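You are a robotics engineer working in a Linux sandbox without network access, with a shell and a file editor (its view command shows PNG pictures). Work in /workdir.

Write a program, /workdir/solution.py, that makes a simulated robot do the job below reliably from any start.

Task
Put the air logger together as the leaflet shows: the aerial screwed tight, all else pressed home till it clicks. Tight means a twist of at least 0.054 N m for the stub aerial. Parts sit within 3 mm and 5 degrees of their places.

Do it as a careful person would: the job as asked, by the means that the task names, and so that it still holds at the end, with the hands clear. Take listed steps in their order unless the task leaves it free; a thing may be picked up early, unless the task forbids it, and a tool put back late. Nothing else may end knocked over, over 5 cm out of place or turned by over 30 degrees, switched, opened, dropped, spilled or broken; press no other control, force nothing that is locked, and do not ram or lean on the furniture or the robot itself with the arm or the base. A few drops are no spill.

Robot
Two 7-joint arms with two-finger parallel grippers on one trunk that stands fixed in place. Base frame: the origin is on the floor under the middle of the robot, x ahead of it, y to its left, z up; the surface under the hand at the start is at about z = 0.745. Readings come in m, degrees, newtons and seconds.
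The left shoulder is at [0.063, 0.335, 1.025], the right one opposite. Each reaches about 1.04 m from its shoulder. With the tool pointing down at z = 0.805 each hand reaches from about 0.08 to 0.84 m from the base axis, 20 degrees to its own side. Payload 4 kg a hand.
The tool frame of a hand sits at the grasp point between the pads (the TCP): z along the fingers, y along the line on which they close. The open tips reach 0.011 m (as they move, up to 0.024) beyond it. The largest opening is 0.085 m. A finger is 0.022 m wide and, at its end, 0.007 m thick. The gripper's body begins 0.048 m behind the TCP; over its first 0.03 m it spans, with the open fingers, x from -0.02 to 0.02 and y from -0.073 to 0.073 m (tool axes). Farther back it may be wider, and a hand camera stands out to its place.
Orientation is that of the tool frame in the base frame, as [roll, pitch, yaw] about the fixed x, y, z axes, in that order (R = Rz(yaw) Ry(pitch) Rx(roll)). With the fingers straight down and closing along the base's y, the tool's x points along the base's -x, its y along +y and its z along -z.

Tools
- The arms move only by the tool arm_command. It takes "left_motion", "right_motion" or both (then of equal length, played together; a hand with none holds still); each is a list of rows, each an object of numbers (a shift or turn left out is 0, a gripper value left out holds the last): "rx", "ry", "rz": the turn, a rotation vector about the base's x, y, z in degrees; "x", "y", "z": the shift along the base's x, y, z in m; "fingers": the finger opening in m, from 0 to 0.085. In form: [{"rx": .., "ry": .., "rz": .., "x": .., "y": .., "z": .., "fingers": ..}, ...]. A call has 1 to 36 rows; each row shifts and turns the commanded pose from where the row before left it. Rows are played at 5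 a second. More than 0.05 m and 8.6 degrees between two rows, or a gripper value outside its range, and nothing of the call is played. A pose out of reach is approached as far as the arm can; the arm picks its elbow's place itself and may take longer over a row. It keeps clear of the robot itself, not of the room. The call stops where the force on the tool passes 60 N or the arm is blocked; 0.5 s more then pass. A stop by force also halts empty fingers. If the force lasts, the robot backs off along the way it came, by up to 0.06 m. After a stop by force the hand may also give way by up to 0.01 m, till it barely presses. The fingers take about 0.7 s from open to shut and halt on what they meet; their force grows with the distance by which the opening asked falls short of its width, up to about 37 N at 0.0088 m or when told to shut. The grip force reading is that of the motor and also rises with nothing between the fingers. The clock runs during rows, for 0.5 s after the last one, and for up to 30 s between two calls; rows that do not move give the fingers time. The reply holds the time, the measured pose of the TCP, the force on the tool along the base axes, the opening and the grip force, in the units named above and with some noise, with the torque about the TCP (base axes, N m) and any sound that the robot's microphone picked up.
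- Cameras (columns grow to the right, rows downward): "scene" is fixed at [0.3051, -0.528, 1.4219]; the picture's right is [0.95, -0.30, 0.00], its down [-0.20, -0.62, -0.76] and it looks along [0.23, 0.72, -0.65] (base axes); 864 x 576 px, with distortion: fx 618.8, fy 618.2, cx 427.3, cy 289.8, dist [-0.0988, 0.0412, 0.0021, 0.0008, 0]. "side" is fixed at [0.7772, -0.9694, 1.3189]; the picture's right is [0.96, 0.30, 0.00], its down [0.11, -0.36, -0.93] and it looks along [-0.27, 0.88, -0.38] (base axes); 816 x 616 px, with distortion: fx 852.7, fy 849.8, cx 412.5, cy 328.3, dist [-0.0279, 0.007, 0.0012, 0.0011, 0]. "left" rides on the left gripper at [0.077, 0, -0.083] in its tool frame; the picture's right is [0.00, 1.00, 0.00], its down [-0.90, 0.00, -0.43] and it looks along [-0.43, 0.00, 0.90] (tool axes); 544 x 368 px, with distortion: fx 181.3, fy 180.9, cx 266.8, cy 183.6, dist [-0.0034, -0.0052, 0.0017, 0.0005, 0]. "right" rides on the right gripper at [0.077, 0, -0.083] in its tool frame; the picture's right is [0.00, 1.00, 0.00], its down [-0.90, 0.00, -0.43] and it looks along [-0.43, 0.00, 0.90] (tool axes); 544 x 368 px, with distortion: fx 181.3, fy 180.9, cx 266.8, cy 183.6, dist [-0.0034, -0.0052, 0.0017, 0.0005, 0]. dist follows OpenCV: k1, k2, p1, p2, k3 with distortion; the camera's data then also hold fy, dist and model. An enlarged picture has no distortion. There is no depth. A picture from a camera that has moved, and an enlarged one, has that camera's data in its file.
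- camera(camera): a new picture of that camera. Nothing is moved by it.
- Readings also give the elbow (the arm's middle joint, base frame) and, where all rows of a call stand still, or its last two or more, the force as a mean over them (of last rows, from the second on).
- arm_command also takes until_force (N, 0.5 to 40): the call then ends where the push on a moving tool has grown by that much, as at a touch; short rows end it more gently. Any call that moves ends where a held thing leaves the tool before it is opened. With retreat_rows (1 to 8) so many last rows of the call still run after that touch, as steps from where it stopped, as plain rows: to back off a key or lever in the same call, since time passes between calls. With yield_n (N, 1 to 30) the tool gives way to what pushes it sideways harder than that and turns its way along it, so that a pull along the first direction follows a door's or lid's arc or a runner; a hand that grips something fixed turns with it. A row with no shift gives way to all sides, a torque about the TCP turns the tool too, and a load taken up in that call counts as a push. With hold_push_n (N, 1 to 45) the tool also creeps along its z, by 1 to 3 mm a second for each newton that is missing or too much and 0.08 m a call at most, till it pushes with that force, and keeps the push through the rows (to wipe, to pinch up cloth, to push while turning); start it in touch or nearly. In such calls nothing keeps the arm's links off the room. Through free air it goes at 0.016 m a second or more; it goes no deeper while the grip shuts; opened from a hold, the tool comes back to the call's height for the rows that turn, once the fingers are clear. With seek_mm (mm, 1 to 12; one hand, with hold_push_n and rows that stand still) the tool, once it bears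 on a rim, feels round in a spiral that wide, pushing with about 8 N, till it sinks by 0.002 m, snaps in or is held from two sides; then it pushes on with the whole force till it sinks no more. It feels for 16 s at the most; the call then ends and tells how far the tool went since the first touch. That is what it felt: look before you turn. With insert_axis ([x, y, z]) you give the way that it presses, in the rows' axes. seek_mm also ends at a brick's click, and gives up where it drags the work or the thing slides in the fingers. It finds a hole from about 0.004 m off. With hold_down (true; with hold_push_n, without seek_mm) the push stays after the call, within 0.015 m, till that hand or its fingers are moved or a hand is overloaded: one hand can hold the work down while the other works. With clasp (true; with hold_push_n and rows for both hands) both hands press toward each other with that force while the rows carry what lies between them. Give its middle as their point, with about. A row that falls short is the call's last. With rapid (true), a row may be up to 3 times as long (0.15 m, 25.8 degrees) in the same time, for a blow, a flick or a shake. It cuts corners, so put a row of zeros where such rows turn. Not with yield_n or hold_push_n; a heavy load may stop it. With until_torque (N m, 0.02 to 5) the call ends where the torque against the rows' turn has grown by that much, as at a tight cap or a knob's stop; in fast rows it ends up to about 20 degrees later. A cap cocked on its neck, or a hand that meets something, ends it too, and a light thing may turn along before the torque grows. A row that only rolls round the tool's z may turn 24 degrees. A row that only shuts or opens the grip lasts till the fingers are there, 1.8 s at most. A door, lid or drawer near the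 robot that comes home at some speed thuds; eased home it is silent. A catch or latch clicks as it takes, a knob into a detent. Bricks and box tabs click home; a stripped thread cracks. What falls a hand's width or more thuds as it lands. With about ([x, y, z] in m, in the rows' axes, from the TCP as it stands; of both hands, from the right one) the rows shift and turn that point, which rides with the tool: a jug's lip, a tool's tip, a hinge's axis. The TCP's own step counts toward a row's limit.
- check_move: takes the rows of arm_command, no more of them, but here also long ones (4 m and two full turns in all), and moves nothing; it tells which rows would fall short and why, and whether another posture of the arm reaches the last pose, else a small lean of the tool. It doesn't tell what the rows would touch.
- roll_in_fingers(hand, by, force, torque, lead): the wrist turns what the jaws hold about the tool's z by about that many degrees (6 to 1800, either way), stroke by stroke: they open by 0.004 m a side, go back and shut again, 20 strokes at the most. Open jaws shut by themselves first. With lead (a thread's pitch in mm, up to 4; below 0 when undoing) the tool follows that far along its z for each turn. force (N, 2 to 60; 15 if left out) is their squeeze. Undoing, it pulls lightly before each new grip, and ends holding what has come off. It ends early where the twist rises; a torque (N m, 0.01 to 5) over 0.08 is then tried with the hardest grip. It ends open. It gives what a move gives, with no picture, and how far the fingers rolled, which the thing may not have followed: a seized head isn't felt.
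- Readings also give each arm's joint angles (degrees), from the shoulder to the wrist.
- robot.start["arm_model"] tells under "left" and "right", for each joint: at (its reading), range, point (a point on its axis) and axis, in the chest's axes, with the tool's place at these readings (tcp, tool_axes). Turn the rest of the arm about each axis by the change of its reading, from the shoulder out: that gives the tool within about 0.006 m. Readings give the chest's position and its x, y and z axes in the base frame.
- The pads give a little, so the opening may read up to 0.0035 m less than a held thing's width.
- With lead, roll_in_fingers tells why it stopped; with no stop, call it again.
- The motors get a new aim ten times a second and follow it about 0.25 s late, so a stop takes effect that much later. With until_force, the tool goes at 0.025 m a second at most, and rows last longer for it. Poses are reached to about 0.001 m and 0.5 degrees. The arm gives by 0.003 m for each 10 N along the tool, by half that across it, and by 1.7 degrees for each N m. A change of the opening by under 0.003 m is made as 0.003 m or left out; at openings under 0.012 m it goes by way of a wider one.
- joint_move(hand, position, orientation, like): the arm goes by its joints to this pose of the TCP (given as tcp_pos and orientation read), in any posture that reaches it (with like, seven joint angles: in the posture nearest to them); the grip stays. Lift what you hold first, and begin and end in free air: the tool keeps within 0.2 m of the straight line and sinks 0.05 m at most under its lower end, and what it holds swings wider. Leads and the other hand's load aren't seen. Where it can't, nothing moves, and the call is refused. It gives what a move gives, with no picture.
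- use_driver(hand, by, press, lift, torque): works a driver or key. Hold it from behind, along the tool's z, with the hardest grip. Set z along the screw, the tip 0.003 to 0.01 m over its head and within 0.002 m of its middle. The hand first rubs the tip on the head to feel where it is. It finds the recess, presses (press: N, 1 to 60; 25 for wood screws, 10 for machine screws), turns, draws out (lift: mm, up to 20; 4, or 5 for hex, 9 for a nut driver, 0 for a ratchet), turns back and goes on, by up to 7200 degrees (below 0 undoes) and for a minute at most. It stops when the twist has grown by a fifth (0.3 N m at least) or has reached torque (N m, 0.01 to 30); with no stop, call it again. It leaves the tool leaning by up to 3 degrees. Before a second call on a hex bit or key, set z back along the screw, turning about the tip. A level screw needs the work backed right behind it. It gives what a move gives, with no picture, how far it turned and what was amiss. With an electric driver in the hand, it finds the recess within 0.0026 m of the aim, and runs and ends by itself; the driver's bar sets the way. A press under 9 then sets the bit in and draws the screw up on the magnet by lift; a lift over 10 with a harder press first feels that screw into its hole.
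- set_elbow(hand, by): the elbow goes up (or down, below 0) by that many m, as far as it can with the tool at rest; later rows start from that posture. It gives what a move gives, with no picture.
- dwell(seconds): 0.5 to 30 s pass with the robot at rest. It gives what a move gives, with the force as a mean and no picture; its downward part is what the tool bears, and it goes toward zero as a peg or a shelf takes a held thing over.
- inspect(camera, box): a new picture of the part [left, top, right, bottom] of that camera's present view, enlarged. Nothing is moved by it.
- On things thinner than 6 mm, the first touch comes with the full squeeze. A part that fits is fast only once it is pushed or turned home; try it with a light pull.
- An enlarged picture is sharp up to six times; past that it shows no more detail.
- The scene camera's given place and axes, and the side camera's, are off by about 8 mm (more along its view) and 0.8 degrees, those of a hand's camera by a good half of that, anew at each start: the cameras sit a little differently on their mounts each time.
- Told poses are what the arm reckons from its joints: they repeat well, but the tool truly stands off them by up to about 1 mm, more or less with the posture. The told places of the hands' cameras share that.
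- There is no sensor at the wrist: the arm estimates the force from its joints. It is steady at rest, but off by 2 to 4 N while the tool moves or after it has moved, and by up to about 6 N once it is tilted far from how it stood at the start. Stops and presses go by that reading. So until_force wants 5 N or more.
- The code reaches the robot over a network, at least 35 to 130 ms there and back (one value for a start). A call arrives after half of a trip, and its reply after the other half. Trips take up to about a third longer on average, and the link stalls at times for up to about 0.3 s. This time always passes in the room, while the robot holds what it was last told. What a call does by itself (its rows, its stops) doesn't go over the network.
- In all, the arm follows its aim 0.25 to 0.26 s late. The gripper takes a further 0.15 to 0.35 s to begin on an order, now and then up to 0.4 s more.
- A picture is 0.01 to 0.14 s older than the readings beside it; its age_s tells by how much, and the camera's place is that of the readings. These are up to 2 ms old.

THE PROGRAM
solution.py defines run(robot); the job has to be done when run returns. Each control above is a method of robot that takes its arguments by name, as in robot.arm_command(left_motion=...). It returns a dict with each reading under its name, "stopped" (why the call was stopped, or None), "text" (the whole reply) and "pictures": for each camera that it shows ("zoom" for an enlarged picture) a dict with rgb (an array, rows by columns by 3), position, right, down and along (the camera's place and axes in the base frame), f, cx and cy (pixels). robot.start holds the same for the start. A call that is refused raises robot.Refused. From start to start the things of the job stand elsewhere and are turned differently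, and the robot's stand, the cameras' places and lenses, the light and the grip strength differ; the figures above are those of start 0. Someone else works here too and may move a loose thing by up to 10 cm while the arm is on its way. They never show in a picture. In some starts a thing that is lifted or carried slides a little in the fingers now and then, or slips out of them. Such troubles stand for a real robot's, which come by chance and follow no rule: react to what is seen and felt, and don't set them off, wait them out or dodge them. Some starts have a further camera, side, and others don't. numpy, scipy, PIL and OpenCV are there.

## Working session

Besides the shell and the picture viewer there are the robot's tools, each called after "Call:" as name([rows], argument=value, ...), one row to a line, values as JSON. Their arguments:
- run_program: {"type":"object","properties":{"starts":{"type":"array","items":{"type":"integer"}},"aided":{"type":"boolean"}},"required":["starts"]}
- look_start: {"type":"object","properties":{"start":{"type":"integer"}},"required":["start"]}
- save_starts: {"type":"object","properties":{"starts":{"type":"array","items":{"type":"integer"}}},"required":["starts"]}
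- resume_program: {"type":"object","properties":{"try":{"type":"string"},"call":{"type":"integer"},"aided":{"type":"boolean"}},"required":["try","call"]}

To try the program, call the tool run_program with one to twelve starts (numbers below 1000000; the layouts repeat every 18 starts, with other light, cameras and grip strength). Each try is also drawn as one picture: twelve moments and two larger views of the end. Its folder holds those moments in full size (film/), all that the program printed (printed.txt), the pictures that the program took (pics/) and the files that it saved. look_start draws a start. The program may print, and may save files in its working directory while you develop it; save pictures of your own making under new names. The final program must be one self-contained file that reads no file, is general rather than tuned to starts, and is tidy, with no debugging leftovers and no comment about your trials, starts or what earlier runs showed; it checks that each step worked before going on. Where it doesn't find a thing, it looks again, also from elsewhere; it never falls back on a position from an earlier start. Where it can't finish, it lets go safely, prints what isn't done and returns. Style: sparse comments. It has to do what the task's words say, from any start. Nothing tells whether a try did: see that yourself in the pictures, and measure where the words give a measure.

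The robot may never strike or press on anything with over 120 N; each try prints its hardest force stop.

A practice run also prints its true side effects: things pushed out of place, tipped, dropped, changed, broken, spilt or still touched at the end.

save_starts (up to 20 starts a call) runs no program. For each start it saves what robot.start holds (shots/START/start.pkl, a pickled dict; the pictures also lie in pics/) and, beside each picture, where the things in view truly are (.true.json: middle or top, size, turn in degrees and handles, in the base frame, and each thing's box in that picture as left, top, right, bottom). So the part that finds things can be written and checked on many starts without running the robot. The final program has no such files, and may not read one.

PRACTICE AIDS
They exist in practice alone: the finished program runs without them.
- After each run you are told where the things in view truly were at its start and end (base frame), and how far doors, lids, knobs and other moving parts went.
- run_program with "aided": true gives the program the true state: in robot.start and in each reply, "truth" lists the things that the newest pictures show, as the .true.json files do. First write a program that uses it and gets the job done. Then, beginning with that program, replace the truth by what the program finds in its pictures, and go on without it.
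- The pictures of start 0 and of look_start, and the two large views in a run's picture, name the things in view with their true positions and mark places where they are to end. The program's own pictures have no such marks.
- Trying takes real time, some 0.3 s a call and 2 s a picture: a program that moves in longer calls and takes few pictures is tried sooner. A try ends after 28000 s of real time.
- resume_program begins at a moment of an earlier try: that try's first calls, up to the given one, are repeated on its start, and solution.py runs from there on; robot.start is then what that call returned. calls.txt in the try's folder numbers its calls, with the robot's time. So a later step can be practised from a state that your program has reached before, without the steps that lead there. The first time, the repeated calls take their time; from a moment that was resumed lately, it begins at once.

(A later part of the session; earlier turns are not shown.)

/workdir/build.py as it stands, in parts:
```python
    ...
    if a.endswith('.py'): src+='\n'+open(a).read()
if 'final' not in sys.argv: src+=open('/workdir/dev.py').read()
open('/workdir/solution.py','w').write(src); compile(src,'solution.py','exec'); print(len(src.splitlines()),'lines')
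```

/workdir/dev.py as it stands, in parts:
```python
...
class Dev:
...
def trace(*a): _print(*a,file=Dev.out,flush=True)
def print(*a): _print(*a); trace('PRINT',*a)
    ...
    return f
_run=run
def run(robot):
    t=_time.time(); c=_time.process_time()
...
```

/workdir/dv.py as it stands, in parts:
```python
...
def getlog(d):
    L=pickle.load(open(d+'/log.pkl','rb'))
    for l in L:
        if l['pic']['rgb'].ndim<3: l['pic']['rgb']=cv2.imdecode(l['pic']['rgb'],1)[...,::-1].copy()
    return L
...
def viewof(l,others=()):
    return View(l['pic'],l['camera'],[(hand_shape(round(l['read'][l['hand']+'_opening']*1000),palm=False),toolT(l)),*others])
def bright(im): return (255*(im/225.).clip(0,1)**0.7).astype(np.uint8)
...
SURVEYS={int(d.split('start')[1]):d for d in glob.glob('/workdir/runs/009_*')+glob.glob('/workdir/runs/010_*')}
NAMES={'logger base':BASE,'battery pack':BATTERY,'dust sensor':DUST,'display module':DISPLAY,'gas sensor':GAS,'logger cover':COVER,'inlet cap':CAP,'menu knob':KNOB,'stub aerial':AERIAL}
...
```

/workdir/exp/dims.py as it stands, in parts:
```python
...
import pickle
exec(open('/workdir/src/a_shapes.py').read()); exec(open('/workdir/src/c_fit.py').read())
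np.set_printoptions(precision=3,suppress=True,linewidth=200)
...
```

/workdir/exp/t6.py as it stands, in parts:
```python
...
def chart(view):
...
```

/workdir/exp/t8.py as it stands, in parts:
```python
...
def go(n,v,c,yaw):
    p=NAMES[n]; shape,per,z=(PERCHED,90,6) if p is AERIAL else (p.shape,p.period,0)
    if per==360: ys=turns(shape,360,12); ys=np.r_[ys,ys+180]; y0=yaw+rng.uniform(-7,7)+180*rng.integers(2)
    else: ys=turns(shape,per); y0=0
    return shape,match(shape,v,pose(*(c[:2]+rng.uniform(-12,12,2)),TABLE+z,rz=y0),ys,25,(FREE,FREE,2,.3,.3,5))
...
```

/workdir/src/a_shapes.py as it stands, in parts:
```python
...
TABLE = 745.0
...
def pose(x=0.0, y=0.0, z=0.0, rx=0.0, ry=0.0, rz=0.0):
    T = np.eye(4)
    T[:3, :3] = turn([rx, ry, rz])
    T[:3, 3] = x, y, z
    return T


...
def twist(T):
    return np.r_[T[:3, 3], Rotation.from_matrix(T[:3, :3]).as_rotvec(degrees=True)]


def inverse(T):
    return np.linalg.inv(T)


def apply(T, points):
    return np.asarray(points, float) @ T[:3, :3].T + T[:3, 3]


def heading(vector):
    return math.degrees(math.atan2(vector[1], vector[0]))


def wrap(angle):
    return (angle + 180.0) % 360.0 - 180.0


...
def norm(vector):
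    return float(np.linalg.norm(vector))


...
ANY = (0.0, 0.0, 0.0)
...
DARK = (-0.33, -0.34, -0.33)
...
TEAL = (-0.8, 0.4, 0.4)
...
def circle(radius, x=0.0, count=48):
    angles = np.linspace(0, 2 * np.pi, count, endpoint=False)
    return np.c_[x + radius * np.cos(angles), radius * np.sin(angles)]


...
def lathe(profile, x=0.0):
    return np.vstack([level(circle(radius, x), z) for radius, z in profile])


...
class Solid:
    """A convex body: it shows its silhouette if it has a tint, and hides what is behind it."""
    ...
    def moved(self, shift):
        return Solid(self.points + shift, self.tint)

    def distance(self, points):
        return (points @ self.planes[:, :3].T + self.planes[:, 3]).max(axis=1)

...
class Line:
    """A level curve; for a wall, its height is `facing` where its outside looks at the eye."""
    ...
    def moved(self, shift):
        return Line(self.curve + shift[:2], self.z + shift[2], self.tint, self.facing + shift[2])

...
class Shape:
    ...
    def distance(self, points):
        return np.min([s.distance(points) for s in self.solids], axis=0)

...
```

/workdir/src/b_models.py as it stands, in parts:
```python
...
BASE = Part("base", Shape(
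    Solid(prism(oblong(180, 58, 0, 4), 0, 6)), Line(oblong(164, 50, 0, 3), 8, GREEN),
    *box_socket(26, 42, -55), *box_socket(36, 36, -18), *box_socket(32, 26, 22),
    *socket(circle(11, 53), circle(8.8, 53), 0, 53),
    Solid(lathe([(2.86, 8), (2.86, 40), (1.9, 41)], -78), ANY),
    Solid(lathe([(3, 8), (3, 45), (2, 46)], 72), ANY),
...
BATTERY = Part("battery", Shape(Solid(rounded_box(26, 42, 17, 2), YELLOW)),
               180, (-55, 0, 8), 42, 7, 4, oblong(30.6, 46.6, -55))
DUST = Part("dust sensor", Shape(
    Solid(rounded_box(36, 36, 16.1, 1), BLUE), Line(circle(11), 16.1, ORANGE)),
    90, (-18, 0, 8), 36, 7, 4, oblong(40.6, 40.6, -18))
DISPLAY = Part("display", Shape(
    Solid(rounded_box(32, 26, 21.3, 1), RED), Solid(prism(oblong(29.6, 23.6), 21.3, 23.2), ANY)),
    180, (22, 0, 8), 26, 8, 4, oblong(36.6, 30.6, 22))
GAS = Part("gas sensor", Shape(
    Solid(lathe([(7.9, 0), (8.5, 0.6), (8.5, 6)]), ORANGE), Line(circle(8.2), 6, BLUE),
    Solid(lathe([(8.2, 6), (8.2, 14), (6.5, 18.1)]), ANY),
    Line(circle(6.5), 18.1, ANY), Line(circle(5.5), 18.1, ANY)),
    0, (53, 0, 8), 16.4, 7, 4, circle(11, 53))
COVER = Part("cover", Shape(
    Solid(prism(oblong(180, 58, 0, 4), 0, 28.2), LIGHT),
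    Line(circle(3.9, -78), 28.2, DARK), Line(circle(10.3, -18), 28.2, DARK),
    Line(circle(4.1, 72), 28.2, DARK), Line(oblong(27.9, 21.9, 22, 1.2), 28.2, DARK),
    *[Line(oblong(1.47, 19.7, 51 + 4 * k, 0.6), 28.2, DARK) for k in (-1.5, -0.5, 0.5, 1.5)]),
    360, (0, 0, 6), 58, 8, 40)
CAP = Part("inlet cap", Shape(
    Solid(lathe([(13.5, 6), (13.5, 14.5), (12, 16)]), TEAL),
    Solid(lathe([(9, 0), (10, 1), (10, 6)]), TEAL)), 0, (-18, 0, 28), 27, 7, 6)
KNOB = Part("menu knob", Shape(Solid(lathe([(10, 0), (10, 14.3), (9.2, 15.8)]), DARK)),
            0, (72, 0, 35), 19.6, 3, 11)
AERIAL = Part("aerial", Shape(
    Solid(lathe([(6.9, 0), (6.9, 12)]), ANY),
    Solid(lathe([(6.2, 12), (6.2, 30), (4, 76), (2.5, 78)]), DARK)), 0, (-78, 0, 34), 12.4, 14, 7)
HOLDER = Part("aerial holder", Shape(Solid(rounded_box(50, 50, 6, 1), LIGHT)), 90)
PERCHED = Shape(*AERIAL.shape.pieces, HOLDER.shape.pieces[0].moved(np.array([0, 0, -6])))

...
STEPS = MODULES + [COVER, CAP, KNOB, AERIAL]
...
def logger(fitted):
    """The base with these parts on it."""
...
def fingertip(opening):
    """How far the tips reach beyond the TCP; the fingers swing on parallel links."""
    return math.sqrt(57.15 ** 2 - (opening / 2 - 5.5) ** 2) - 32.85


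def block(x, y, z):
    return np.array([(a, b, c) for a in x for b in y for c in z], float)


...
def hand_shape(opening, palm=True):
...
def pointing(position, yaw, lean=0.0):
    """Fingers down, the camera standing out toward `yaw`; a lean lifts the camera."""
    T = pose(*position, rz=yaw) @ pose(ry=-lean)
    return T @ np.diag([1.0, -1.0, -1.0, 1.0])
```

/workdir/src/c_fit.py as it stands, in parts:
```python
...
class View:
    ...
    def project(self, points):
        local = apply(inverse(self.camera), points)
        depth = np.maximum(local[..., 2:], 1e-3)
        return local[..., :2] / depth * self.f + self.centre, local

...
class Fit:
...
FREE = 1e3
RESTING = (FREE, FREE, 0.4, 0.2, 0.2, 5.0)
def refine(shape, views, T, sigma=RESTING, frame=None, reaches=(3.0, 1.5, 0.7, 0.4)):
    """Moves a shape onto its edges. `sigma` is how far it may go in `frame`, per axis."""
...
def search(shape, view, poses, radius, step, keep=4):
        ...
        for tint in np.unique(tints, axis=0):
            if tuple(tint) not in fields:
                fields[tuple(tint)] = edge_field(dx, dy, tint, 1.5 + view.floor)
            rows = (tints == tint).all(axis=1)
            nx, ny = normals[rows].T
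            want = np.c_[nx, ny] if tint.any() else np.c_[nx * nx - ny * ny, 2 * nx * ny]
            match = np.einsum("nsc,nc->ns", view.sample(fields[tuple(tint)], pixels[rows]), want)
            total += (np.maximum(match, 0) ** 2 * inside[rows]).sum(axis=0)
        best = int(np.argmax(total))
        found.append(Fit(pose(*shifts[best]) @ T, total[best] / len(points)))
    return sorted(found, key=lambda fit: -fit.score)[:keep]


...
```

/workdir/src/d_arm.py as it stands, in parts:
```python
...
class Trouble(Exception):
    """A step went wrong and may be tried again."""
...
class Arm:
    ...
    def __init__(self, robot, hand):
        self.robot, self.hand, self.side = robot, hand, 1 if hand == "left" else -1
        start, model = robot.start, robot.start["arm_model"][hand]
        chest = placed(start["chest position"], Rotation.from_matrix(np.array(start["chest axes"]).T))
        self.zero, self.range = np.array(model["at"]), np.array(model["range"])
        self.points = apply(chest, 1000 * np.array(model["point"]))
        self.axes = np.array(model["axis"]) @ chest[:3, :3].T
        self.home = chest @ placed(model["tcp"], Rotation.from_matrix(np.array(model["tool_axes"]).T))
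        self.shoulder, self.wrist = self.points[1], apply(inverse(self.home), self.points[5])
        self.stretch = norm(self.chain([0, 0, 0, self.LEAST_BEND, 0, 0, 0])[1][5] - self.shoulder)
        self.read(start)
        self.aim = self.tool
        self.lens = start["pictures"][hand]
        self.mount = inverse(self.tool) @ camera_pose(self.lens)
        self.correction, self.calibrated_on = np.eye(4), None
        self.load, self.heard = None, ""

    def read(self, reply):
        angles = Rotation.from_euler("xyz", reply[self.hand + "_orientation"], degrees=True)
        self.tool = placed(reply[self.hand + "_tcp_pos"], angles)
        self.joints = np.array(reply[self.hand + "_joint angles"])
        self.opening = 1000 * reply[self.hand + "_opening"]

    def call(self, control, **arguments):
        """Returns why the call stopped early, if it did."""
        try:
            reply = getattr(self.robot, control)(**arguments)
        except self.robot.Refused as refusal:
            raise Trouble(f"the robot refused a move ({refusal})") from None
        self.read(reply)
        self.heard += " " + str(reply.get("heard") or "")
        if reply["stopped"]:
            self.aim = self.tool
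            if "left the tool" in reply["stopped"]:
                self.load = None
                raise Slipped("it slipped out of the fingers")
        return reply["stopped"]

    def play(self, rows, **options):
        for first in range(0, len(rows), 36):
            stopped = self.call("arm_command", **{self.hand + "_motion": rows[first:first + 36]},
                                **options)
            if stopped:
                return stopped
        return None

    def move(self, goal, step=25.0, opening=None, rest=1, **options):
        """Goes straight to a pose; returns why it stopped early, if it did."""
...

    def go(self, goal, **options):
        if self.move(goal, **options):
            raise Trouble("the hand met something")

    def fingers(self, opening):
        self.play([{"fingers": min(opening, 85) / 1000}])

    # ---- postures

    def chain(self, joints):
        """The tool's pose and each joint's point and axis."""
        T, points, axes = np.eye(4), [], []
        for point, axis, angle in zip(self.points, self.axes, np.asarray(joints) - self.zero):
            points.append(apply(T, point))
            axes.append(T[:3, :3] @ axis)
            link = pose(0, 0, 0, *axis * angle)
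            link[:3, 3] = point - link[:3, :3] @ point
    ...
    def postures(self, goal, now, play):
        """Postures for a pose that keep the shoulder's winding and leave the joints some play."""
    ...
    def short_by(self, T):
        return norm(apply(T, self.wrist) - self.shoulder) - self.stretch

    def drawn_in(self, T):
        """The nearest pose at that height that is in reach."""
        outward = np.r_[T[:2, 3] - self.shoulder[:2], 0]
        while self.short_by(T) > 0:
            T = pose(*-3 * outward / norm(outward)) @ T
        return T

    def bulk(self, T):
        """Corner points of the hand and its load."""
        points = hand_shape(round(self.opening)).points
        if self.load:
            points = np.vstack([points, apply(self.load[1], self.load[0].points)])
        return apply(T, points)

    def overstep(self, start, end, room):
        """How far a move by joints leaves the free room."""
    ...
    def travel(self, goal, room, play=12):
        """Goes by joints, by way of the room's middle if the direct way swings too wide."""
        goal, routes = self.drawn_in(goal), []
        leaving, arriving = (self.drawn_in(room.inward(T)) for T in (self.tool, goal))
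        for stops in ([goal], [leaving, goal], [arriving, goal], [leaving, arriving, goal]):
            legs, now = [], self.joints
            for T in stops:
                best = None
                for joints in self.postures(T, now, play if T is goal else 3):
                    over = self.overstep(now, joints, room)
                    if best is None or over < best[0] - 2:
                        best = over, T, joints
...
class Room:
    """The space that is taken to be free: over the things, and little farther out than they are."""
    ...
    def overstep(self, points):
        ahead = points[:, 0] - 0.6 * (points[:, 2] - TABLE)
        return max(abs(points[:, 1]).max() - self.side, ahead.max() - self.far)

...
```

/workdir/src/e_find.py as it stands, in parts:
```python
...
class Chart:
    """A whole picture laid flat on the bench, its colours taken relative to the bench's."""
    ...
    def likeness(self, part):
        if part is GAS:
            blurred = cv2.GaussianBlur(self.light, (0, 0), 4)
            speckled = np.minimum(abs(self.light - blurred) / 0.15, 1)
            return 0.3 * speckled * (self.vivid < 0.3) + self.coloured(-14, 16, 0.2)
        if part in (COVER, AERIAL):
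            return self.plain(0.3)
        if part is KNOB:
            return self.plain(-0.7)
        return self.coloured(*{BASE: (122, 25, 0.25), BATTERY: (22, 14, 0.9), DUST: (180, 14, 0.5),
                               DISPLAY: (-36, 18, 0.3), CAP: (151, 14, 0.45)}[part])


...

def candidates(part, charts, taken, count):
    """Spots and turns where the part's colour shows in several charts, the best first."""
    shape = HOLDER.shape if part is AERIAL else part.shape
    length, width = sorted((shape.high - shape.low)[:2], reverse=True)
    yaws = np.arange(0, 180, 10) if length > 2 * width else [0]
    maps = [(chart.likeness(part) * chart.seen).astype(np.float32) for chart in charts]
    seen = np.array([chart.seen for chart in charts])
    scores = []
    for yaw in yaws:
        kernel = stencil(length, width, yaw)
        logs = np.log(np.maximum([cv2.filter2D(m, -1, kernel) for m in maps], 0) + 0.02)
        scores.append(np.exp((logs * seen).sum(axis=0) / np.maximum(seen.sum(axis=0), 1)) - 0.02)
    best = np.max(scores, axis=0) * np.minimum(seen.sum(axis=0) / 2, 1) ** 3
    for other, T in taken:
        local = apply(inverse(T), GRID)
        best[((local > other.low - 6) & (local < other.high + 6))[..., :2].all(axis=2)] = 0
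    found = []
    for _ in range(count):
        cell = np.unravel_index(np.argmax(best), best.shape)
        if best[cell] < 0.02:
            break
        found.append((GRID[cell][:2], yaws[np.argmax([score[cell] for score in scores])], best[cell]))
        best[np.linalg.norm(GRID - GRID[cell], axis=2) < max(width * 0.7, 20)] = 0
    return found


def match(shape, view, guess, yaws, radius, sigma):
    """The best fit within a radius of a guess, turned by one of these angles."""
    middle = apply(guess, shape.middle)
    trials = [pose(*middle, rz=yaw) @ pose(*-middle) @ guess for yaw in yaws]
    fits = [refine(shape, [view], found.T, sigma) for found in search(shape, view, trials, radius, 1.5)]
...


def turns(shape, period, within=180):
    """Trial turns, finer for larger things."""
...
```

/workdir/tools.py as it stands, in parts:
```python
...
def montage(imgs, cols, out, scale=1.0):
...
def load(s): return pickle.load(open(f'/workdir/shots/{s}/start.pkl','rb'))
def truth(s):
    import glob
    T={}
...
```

View /workdir/pics/m.png

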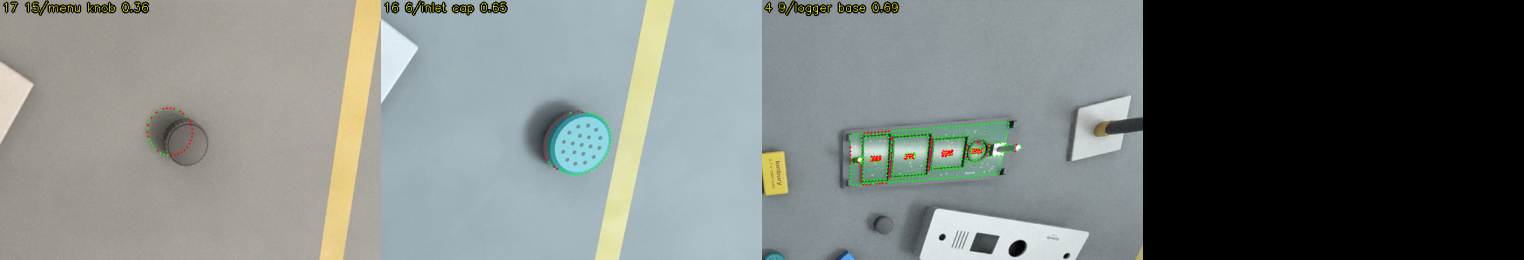

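```bash
cd /workdir; cat > exp/t10.py <<'E'
exec(open('/workdir/dv.py').read().split("if __name__")[0])
kb=lathe([(10, 0), (10, 14.3), (9.2, 15.8)])
V={'menu knob':{'dark':Shape(Solid(kb,DARK)),'any':Shape(Solid(kb,ANY)),'dark+top':Shape(Solid(kb,DARK),Line(circle(9.2),15.8,ANY)),'any+top':Shape(Solid(kb,ANY),Line(circle(9.2),15.8,ANY))},
 'inlet cap':{'now':CAP.shape,'top':Shape(*CAP.shape.pieces,Line(circle(12),16,TEAL)),'topany':Shape(*CAP.shape.pieces,Line(circle(12),16,ANY))}}
R={}; rng=np.random.default_rng(1); ims=[]
for s in range(18):
    T=truth(s)
    for l in getlog(SURVEYS[s]):
        n=l.get('tag')
        if n not in NAMES: continue
        c=np.array(T[n]['centre'])*1000; v=viewof(l); g=pose(*(c[:2]+rng.uniform(-12,12,2)),TABLE)
        for m in V:
            if m!=n and norm(np.array(T[m]['centre'])[:2]*1000-c[:2])<60: continue
            for k,sh in V[m].items():
                f=match(sh,v,g,[0],25,(FREE,FREE,2,.3,.3,5)); R.setdefault((m,k,m==n),[]).append(f.score)
        if n=='menu knob':
            u=v.project(c)[0].astype(int); ims.append(bright(l['pic']['rgb'][max(u[1]-60,0):u[1]+60,max(u[0]-60,0):u[0]+60]))
for k,v in sorted(R.items()): print(k,np.sort(v)[:5] if k[2] else np.sort(v)[-5:],np.median(v).round(2))
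montage(ims,8,'pics/m.png',1.5)
E
python exp/t10.py
```

```text
('inlet cap', 'now', False) [0.41 0.43 0.44 0.44 0.47] 0.13
('inlet cap', 'now', True) [0.65 0.76 0.85 0.87 0.88] 0.91
('inlet cap', 'top', False) [0.32 0.32 0.33 0.35 0.36] 0.1
('inlet cap', 'top', True) [0.27 0.29 0.46 0.48 0.51] 0.55
('inlet cap', 'topany', False) [0.39 0.39 0.42 0.42 0.55] 0.18
('inlet cap', 'topany', True) [0.67 0.77 0.79 0.79 0.8 ] 0.88
('menu knob', 'any', False) [0.6  0.6  0.61 0.66 0.76] 0.38
('menu knob', 'any', True) [0.41 0.44 0.83 0.93 0.97] 1.0
('menu knob', 'any+top', False) [0.54 0.54 0.58 0.59 0.64] 0.34
('menu knob', 'any+top', True) [0.32 0.77 0.83 0.84 0.85] 0.92
('menu knob', 'dark', False) [0.5  0.51 0.52 0.6  0.76] 0.28
('menu knob', 'dark', True) [0.87 0.9  0.97 0.97 0.98] 1.0
('menu knob', 'dark+top', False) [0.5  0.51 0.51 0.53 0.64] 0.29
('menu knob', 'dark+top', True) [0.32 0.8  0.83 0.85 0.85] 0.92
```

View /workdir/pics/m.png

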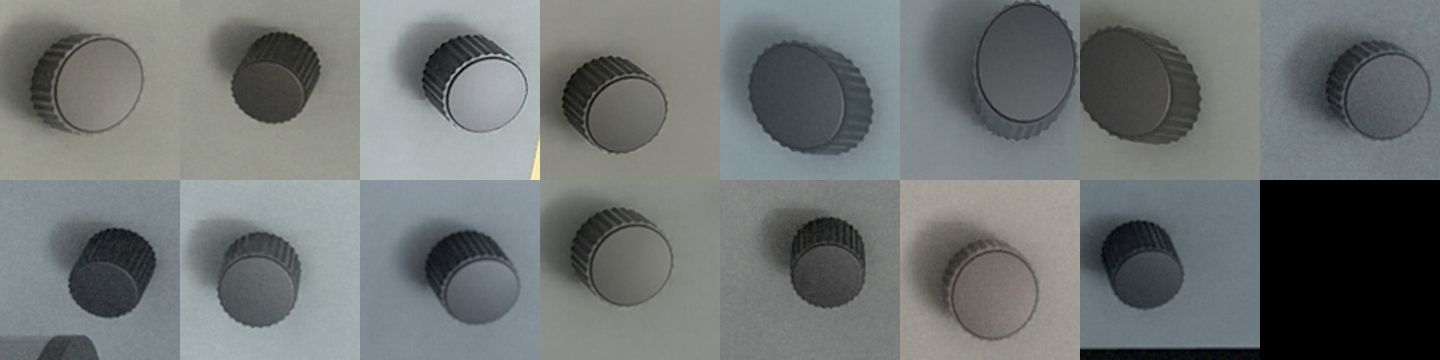

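```bash
cd /workdir; python - <<'E'
p='src/c_fit.py'; s=open(p).read()
s=s.replace("""        best = int(np.argmax(total))
        found.append(Fit(pose(*shifts[best]) @ T, total[best] / len(points)))
""","""        for _ in range(math.ceil(keep / len(poses))):
            best = int(np.argmax(total))
            found.append(Fit(pose(*shifts[best]) @ T, total[best] / len(points)))
            total[np.linalg.norm(shifts - shifts[best], axis=1) < 2.5 * step] = 0
""")
open(p,'w').write(s)
p='src/e_find.py'; s=open(p).read()
s=s.replace('''def candidates(part, charts, taken, count):
    """Spots and turns where the part's colour shows in several charts, the best first."""
    shape = HOLDER.shape if part is AERIAL else part.shape
    length, width = sorted((shape.high - shape.low)[:2], reverse=True)
    yaws = np.arange(0, 180, 10) if length > 2 * width else [0]
    maps = [(chart.likeness(part) * chart.seen).astype(np.float32) for chart in charts]
''','''def candidates(shape, colours, charts, taken, count):
    """Spots and turns where the colours of these parts show in several charts, the best first."""
    length, width = sorted((shape.high - shape.low)[:2], reverse=True)
    yaws = np.arange(0, 180, 10) if length > 2 * width else [0]
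    maps = [(np.max([chart.likeness(part) for part in colours], axis=0) * chart.seen)
            .astype(np.float32) for chart in charts]
''')
s=s.replace("if part in (COVER, AERIAL):","if part in (COVER, HOLDER):").replace("if part is KNOB:","if part in (KNOB, AERIAL):")
open(p,'w').write(s)
E
cat > src/f_bench.py <<'E'
# ---------------------------------------------------------------- knowing where things are

HOVER = TABLE + 150
LOOKOUTS = [(380, 250), (570, 250), (570, 0), (380, 0)]
SURE, LIKELY = 0.68, 0.55
ROUGH = (FREE, FREE, 2.0, 0.3, 0.3, 5.0)


def around(shape, T, margin):
    low, high = shape.low - [margin, margin, 0], shape.high + [margin, margin, 0]
    return apply(T, block(*zip(low, high)))


class Bench:
    """The arms, and what their cameras have shown of the things on the bench."""

    def __init__(self, robot):
        self.arms = [Arm(robot, "left"), Arm(robot, "right")]
        self.arm, self.room = None, Room()
        self.spots, self.fitted = {}, ()

    def shape(self, part):
        return logger(self.fitted) if part is BASE else part.shape

    def things(self, but=None):
        return [(self.shape(part), T) for part, T in self.spots.items() if part is not but]

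    def note(self, part, T):
        self.spots[part] = T
        points = apply(T, self.shape(part).points)
        self.room.far = max(self.room.far, points[:, 0].max() + 30)
        self.room.side = max(self.room.side, abs(points[:, 1]).max() + 45)

    def use(self, arm):
        """Parks the other arm."""
        if arm is not self.arm:
            for other in self.arms:
                if other is not arm:
                    self.rise(other)
                    other.travel(pointing((240, 390 * other.side, 1060), 0), self.room)
            self.arm = arm

    def rise(self, arm, height=HOVER):
        lift = height - arm.tool[2, 3]
        if lift > 5:
            arm.go(arm.drawn_in(pose(z=lift) @ arm.aim), step=35, rest=0)

    def look(self, part, T, margin):
        """A picture of a thing, with all else that may hide it."""
        others = self.things(but=part) + self.arm.burden()
        return self.arm.look(around(self.shape(part), T, margin), others)

    def survey(self):
        """Finds all things whose place is not known."""
        for yaw, shift in ((0, 0), (-25, -45), (25, 35)):
            missing = self.missing()
            if not missing:
                return
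            self.rise(self.arm)
            lookouts = [pointing((x + shift, y - shift / 2, TABLE + 295), yaw) for x, y in LOOKOUTS]
            charts = []
            for lookout in lookouts:
                self.arm.travel(lookout, self.room)
                charts.append(Chart(self.arm.look(None, self.arm.burden())))
            for part in missing:
                if part not in self.spots:
                    self.discover(part, charts, lookouts)
                if BASE in self.spots:
                    self.calibrate()
        if self.missing():
            raise Trouble("not found: " + ", ".join(part.name for part in self.missing()))

    def missing(self):
        return [part for part in (BASE, COVER, HOLDER, BATTERY, DUST, CAP, DISPLAY, KNOB, GAS, AERIAL)
                if part not in (*self.spots, *self.fitted, self.arm.held)]

    def discover(self, part, charts, lookouts):
        shape, colours = self.shape(part), [part]
        if part is BASE:
            colours = [COVER] if COVER in self.fitted else [BASE, *self.fitted]
        spots = candidates(shape, colours, charts, self.things(), 4)
        if part is HOLDER:
            shape = PERCHED
        yaws = turns(shape, part.period)
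        if part.period == 360:
            yaws = turns(shape, 360, within=12)
            yaws = np.r_[yaws, yaws + 180]
        for xy, yaw, _ in spots:
            guess = pose(*xy, TABLE, rz=yaw)
            for lookout in sorted(lookouts, key=lambda T: self.remoteness(T, xy))[:2]:
                self.arm.travel(lookout, self.room)
                view = self.arm.look(around(shape, guess, 28), self.things() + self.arm.burden())
                fit = match(shape, view, guess, yaws, 25, RESTING if self.arm.calibrated else ROUGH)
                trace("discover", part.name, xy, round(fit.score, 2), twist(fit.T))
                if fit.score > SURE:
                    self.note(part, fit.T)
                    if part is HOLDER:
                        self.note(AERIAL, fit.T @ pose(z=6))
                    return

    def remoteness(self, lookout, xy):
        here = self.arm.at(lookout)
        return norm(xy - lookout[:2, 3]) - 70 * here

    def calibrate(self):
        """Finds how the camera sits on the hand, from views of the base from four sides."""
        arm, shape = self.arm, self.shape(BASE)
        for _ in range(0 if arm.calibrated else 3):
            middle = self.spots[BASE][:3, 3]
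            outward, seen = heading(middle - arm.shoulder), []
            self.rise(arm)
            for yaw, height in ((-120, 215), (-40, 145), (40, 215), (120, 145)):
                arm.travel(pointing((*middle[:2], TABLE + height), outward + yaw), self.room, play=3)
                view = self.look(BASE, self.spots[BASE], 22)
                fit = match(shape, view, self.spots[BASE], [-2, 0, 2], 18, ROUGH)
                fit = refine(shape, [view], fit.T, (FREE, FREE, 8, 1.5, 1.5, 5))
                trace("calib view", round(fit.score, 2), twist(fit.T))
                if fit.score > LIKELY:
                    seen.append((view.camera, fit))
            if len(seen) < 4:
                continue
            correction, T, misfit = hand_eye(seen, shape.middle)
            trace("calib", twist(correction), twist(T), misfit)
            if misfit < 1.0:
                arm.correction, arm.calibrated = arm.correction @ correction, True
                self.note(BASE, T)
                return
        if not arm.calibrated:
            del self.spots[BASE]
            raise Trouble("the hand's camera could not be calibrated")


def hand_eye(seen, middle):
    """The camera's correction and the thing's pose that agree best with all the views."""
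    centre = pose(*middle)
    first = seen[0][1].T
    start = pose(*first[:2, 3], TABLE, rz=heading(first[:, 0]))
    slack = np.diag(np.square([0.3, 0.3, 0.4, 0.06, 0.06, 0.1]))
    weights = [np.linalg.inv(np.linalg.cholesky(fit.spread + slack)) for _, fit in seen]

    def gaps(x):
        T = start @ pose(*x[6:]) @ centre
        shown = [camera @ pose(*x[:6]) @ inverse(camera) @ fit.T @ centre for camera, fit in seen]
        return [np.r_[S[:3, 3] - T[:3, 3], twist(S @ inverse(T))[3:]] for S in shown]

    def errors(x):
        priors = x / [6, 6, 6, 0.6, 0.6, 0.6, FREE, FREE, 0.1, 0.05, 0.05, FREE]
        return np.concatenate([priors, *(w @ gap for w, gap in zip(weights, gaps(x)))])

    x = least_squares(errors, np.zeros(12)).x
    return pose(*x[:6]), start @ pose(*x[6:]), max(norm(gap[:2]) for gap in gaps(x))
E
cat > src/g_job.py <<'E'
# ---------------------------------------------------------------- the job

GAP = 14.0
TIGHT = (FREE, 0.5, 0.15, 0.1, 0.15, 0.3)
LOOSE = (FREE, 0.5, 6.0, 0.2, 8.0, 0.5)


def grip_on(part, yaw):
    """The tool's pose on a part that it holds."""
    return pointing((0, 0, part.tips + fingertip(part.width)), yaw)


class Job(Bench):
    def assemble(self):
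        self.use(self.arms[0])
        for part in STEPS:
            for _ in range(6):
                try:
                    self.survey()
                    if self.arm.held is not part:
                        self.fetch(part)
                    self.fit(part)
                    break
                except Trouble as trouble:
                    print(f"{part.name}: {trouble}")
                    self.recover()
            else:
                return

    def recover(self):
        self.rise(self.arm)

    def recheck(self, part, radius):
        """Measures a thing again from where the hand is; forgets it if it has gone."""
        T, shape = self.spots[part], self.shape(part)
        view = self.look(part, T, radius + 4)
        fit = refine(shape, [view], T)
        if fit.score < SURE + 0.1 or norm(fit.T[:3, 3] - T[:3, 3]) > 2:
            other = match(shape, view, T, turns(shape, part.period, 12), radius, RESTING)
            fit = max(fit, other, key=lambda fit: fit.score)
        trace("recheck", part.name, round(fit.score, 2), twist(fit.T), twist(inverse(T) @ fit.T), dev_true(part, fit.T))
        if fit.score < LIKELY:
            del self.spots[part]
            raise Trouble(f"the {part.name} is not where it was")
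        self.note(part, fit.T)
        return fit.T

    def awkwardness(self, arm, T, part, opening):
        """How badly the hand fits in at a pose; None if the arm can't hold it."""
        if arm.short_by(T) > -6 or not any(True for _ in arm.postures(T, arm.joints, 12)):
            return None
        hand, cost = hand_shape(round(opening)), 0.0
        for shape, place in self.things(but=part):
            if norm(place[:2, 3] - T[:2, 3]) < 120 + shape.radius:
                clearance = hand.distance(apply(inverse(T) @ place, shape.skin)).min()
                cost += max(0.0, 12 - clearance) ** 2
        return cost + max(0.0, self.room.overstep(apply(T, hand.points)))

    def seatings(self, arm, part, yaws=(0, 180)):
        """Costs and turns of the tool on the base for fitting a part."""
        for yaw in yaws:
            T = self.spots[BASE] @ pose(*part.seat) @ grip_on(part, yaw)
            cost = self.awkwardness(arm, T, BASE, part.width + GAP)
            if cost is not None:
                yield cost + 40 * (part.seat[0] * math.cos(math.radians(yaw)) > 0), yaw

    def grasps(self, arm, part):
        """Costs and turns of the tool on a part for picking it up."""
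        T = self.spots[part]
        outward = heading(T[:3, 3] - arm.shoulder)
        for yaw in range(0, 360, min(part.period, 180) or 15):
            tool = T @ grip_on(part, yaw)
            cost = self.awkwardness(arm, tool, part, part.width + GAP)
            if cost is not None:
                yield cost + abs(wrap(heading(tool[:, 0]) - outward)) / 30, yaw

    def fetch(self, part):
        for arm in self.arms:
            plans = [(cost + later, yaw) for cost, yaw in self.grasps(arm, part) for later, _
                     in self.seatings(arm, part, [yaw] if part is COVER else (0, 180))]
            if plans:
                self.use(arm)
                self.calibrate()
                trace("plan", arm.hand, min(plans))
                return self.pick(part, grip_on(part, min(plans)[1]))
        raise Trouble("out of reach")

    def pick(self, part, grip):
        arm, opening = self.arm, part.width + GAP
        tool = self.spots[part] @ grip
        self.rise(arm)
        arm.travel(pose(z=max(HOVER - tool[2, 3], part.shape.high[2] + 50)) @ tool, self.room)
        T = self.recheck(part, 15)
        arm.go(pose(z=part.shape.high[2] - part.tips + 12) @ T @ grip, opening=opening)
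        T = self.recheck(part, 6)
        if arm.move(arm.biased(T @ grip), step=5, until_force=12):
            raise Trouble("the fingers met something")
        arm.fingers(0)
        if abs(arm.opening - part.width) > 2.5:
            arm.fingers(opening)
            raise Trouble("the grip missed")
        view = self.look(part, T, 6)
        centred = arm.tool @ pose(y=-(inverse(arm.tool) @ T)[1, 3]) @ inverse(arm.tool) @ T
        fit = refine(part.shape, [view], centred)
        arm.held, arm.grip = part, inverse(arm.tool) @ fit.T
        trace("grip", round(fit.score, 2), twist(grip @ arm.grip), dev_true(part, fit.T))
        del self.spots[part]
        arm.go(pose(z=20) @ arm.aim, step=8, rest=0)
        self.rise(arm, self.room.top + 20 + grip[2, 3])

    def regauge(self):
        """Measures how the part sits in the fingers."""
        arm, shape = self.arm, self.arm.held.shape
        T = arm.tool @ arm.grip
        view = arm.look(around(shape, T, 8))
        pads = arm.tool @ pose(z=fingertip(round(arm.opening)) - 5)
        tight, loose = (refine(shape, [view], T, sigma, pads) for sigma in (TIGHT, LOOSE))
        trace("regauge", *[(round(f.score, 2), twist(inverse(pads) @ f.T @ inverse(T) @ pads)) for f in (tight, loose)], dev_true(arm.held, tight.T))
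        fit = loose if loose.score > tight.score + 0.08 else tight
        arm.grip = inverse(arm.tool) @ fit.T

    def over_seat(self, part, yaw, height):
        """The tool's pose that holds the part this high over its seat."""
        seat = self.spots[BASE] @ pose(*part.seat) @ pose(z=height)
        spin = wrap(yaw - heading(inverse(self.arm.grip)[:, 0]))
        if part.period:
            spin = part.period * round(spin / part.period)
        return seat @ pose(rz=spin) @ inverse(self.arm.grip)

    def fit(self, part):
        arm = self.arm
        yaws = [180 * round(heading(inverse(arm.grip)[:, 0]) / 180)] if part is COVER else (0, 180)
        yaw = min(self.seatings(arm, part, yaws))[1]
        above = self.over_seat(part, yaw, self.room.top + 15 - TABLE - part.seat[2])
        if part is COVER:
            aside = min((above @ pose(y=side) for side in (-85, 85)),
                        key=lambda T: arm.short_by(T) + self.room.overstep(arm.bulk(T)))
            arm.travel(aside, self.room)
            self.recheck(BASE, 15)
            self.regauge()
            arm.go(self.over_seat(part, yaw, part.entry + 25))
        else:
            arm.travel(above, self.room)
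            self.recheck(BASE, 15)
            self.regauge()
            arm.go(self.over_seat(part, yaw, part.entry + 8))
            self.recheck(BASE, 5)
        self.regauge()
        arm.go(arm.biased(self.over_seat(part, yaw, part.entry + 3)), step=8)
        trace("before", twist(inverse(self.spots[BASE] @ pose(*part.seat)) @ arm.tool @ arm.grip))
        if part is AERIAL:
            raise SystemExit
        arm.heard = ""
        arm.move(arm.biased(self.over_seat(part, yaw, -2)), step=3, until_force=8)
        trace("touch", twist(inverse(self.spots[BASE] @ pose(*part.seat)) @ arm.tool @ arm.grip))
        arm.play([{}] * 10, hold_push_n=30)
        arm.aim = arm.tool
        trace("pushed", twist(inverse(self.spots[BASE] @ pose(*part.seat)) @ arm.tool @ arm.grip), arm.heard)
        arm.fingers(part.width + 8)
        arm.held = None
        self.fitted += (part,)
        arm.go(pose(z=45) @ arm.aim, step=15)
        self.recheck(BASE, 6)
        trace("DONE", part.name, arm.heard, dev_seat(part))


def run(robot):
    job = Job(robot)
    job.assemble()
E
python - <<'E'
p='/workdir/src/d_arm.py'; s=open(p).read()
s=s.replace("""        self.correction, self.calibrated_on = np.eye(4), None
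        self.load, self.heard = None, \"\"
""","""        self.correction, self.calibrated = np.eye(4), False
        self.held, self.grip, self.heard = None, None, \"\"
""")
s=s.replace("                self.load = None\n","                self.held = None\n")
s=s.replace("""        if self.load:
            points = np.vstack([points, apply(self.load[1], self.load[0].points)])
""","""        if self.held:
            points = np.vstack([points, apply(self.grip, self.held.shape.points)])
""")
s=s.replace("""    # ---- postures
""","""    def biased(self, goal):
        \"\"\"An aim that makes up for how far the tool now stands off its aim.\"\"\"
        return pose(*np.clip(self.aim[:2, 3] - self.tool[:2, 3], -1.5, 1.5)) @ goal

    def burden(self):
        return [(self.held.shape, self.tool @ self.grip)] if self.held else []

    def at(self, T):
        return norm(twist(inverse(self.tool) @ self.drawn_in(T))) < 5

    # ---- postures
""")
s=s.replace("""        goal, routes = self.drawn_in(goal), []
""","""        if self.at(goal):
            return
        goal, routes = self.drawn_in(goal), []
""")
open(p,'w').write(s)
p='/workdir/src/b_models.py'; s=open(p).read()
s=s.replace("PERCHED = Shape(*AERIAL.shape.pieces, HOLDER.shape.pieces[0].moved(np.array([0, 0, -6])))","PERCHED = Shape(*HOLDER.shape.pieces, *(piece.moved(np.array([0, 0, 6])) for piece in AERIAL.shape.pieces))")
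open(p,'w').write(s)
p='/workdir/dev.py'; s=open(p).read()
s=s.replace("_run=run\n","""TRUE={BASE:'logger base',BATTERY:'battery pack',DUST:'dust sensor',DISPLAY:'display module',GAS:'gas sensor',COVER:'logger cover',CAP:'inlet cap',KNOB:'menu knob',AERIAL:'stub aerial',HOLDER:'aerial holder'}
def dev_true(part,T):
    t=Dev.truth.get(TRUE[part])
    if not t: return ''
    return 'true-est %s tilt %s'%(np.array(t['centre'])*1000-apply(T,part.shape.middle),t['tilt'])
def dev_seat(part):
    t,b=Dev.truth.get(TRUE[part]),Dev.truth.get('logger base')
    if not t: return ''
    B=pose(*np.array(b['centre'][:2])*1000,TABLE,rz=b['yaw'])
    return 'seat err %s tilt %s'%(apply(inverse(B),np.r_[t['centre'][:2],t['foot_top_z'][0]]*1000)-part.seat,t['tilt'])
_run=run
""")
open(p,'w').write(s)
E
python build.py; python exp/t8.py
```

```text
1204 lines
logger base 26 score [0.69 0.71 0.72 0.74 0.75] 0.85 maxd 7.6 yaw 0.6 t 1.3 wrong []
battery pack 18 score [0.77 0.84 0.99 0.99 1.  ] 1.0 maxd 7.1 yaw 0.8 t 0.22 wrong [(0.44, 'displa'), (0.62, 'displa'), (0.65, 'displa')]
dust sensor 20 score [0.82 0.82 0.83 0.83 0.85] 0.98 maxd 6.7 yaw 0.9 t 0.19 wrong [(0.38, 'logger'), (0.41, 'logger'), (0.46, 'logger')]
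display module 15 score [0.78 0.79 0.84 0.84 0.87] 0.91 maxd 5.5 yaw 0.5 t 0.33 wrong [(0.59, 'logger'), (0.61, 'logger'), (0.65, 'logger')]
gas sensor 21 score [0.77 0.78 0.78 0.79 0.79] 0.86 maxd 7.2 yaw 0.0 t 0.08 wrong [(0.39, 'stub a'), (0.4, 'logger'), (0.46, 'logger')]
logger cover 15 score [0.74 0.79 0.88 0.9  0.93] 0.96 maxd 7.2 yaw 0.8 t 0.44 wrong []
inlet cap 19 score [0.65 0.8  0.84 0.89 0.9 ] 0.92 maxd 7.5 yaw 0.0 t 0.05 wrong [(0.33, 'logger'), (0.34, 'logger'), (0.35, 'logger')]
menu knob 15 score [0.85 0.88 0.97 0.97 0.98] 1.0 maxd 6.9 yaw 0.0 t 0.04 wrong [(0.48, 'logger'), (0.49, 'dust s'), (0.5, 'dust s')]
stub aerial 18 score [0.73 0.75 0.78 0.79 0.81] 0.9 maxd 9.2 yaw 0.0 t 0.29 wrong [(0.46, 'logger'), (0.46, 'logger'), (0.49, 'batter')]
```

Call:
run_program(starts=[3], aided=true)

```text
start 3: the program ran to its end; ended at 384 s after 242 calls; force stops 0; side effects: aq aerial is still touched; picture: runs/011_start3/film.png
truly, at the start (base frame, m): logger base middle [0.499, 0.123, 0.768], turned -33.0 degrees; battery pack middle [0.382, 0.335, 0.753], turned -29.0 degrees; dust sensor middle [0.333, 0.111, 0.753], turned -174.0 degrees; display module middle [0.336, 0.031, 0.757], turned -113.0 degrees; gas sensor middle [0.374, 0.232, 0.754], turned 40.0 degrees; logger cover middle [0.349, -0.101, 0.759], turned 81.0 degrees; inlet cap middle [0.53, 0.249, 0.753], turned -75.0 degrees; menu knob middle [0.52, -0.152, 0.753], turned 147.0 degrees; stub aerial middle [0.558, -0.076, 0.79], turned 92.0 degrees; aerial holder middle [0.558, -0.076, 0.752], turned -88.0 degrees; air logger leaflet middle [0.757, 0.23, 0.878], turned -101.0 degrees
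truly, at the end (base frame, m): logger base middle [0.497, 0.125, 0.768], turned -33.0 degrees; battery pack middle [0.451, 0.155, 0.761], turned -33.0 degrees; dust sensor middle [0.482, 0.134, 0.761], turned 147.0 degrees; display module middle [0.515, 0.113, 0.765], turned 147.0 degrees; gas sensor middle [0.541, 0.096, 0.762], turned -163.0 degrees; logger cover middle [0.497, 0.125, 0.765], turned -33.0 degrees; inlet cap middle [0.482, 0.134, 0.782], turned -96.0 degrees; menu knob middle [0.557, 0.085, 0.788], turned -29.0 degrees; stub aerial middle [0.431, 0.167, 0.828], turned 97.0 degrees; aerial holder middle [0.558, -0.076, 0.752], turned -88.0 degrees; air logger leaflet middle [0.757, 0.23, 0.878], turned -101.0 degrees; steel thumb nut middle [0.495, -0.458, 0.849], turned -90.0 degrees; fan guard middle [0.495, -0.5, 0.839], turned -90.0 degrees; dust filter middle [0.495, -0.5, 0.831], turned -90.0 degrees; steel thumb nut middle [0.495, -0.542, 0.849], turned -90.0 degrees; fan shroud middle [0.495, -0.5, 0.822], turned -90.0 degrees
Traceback (most recent call last):
  File "solution.py", line 1201, in run
    try: _run(Proxy(robot))
         ~~~~^^^^^^^^^^^^^^
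  File "solution.py", line 1137, in run
    job.assemble()
    ~~~~~~~~~~~~^^
  File "solution.py", line 990, in assemble
    self.fit(part)
    ~~~~~~~~^^^^^^
  File "solution.py", line 1120, in fit
    raise SystemExit
SystemExit
real 486 cpu 26 pictures 101
```

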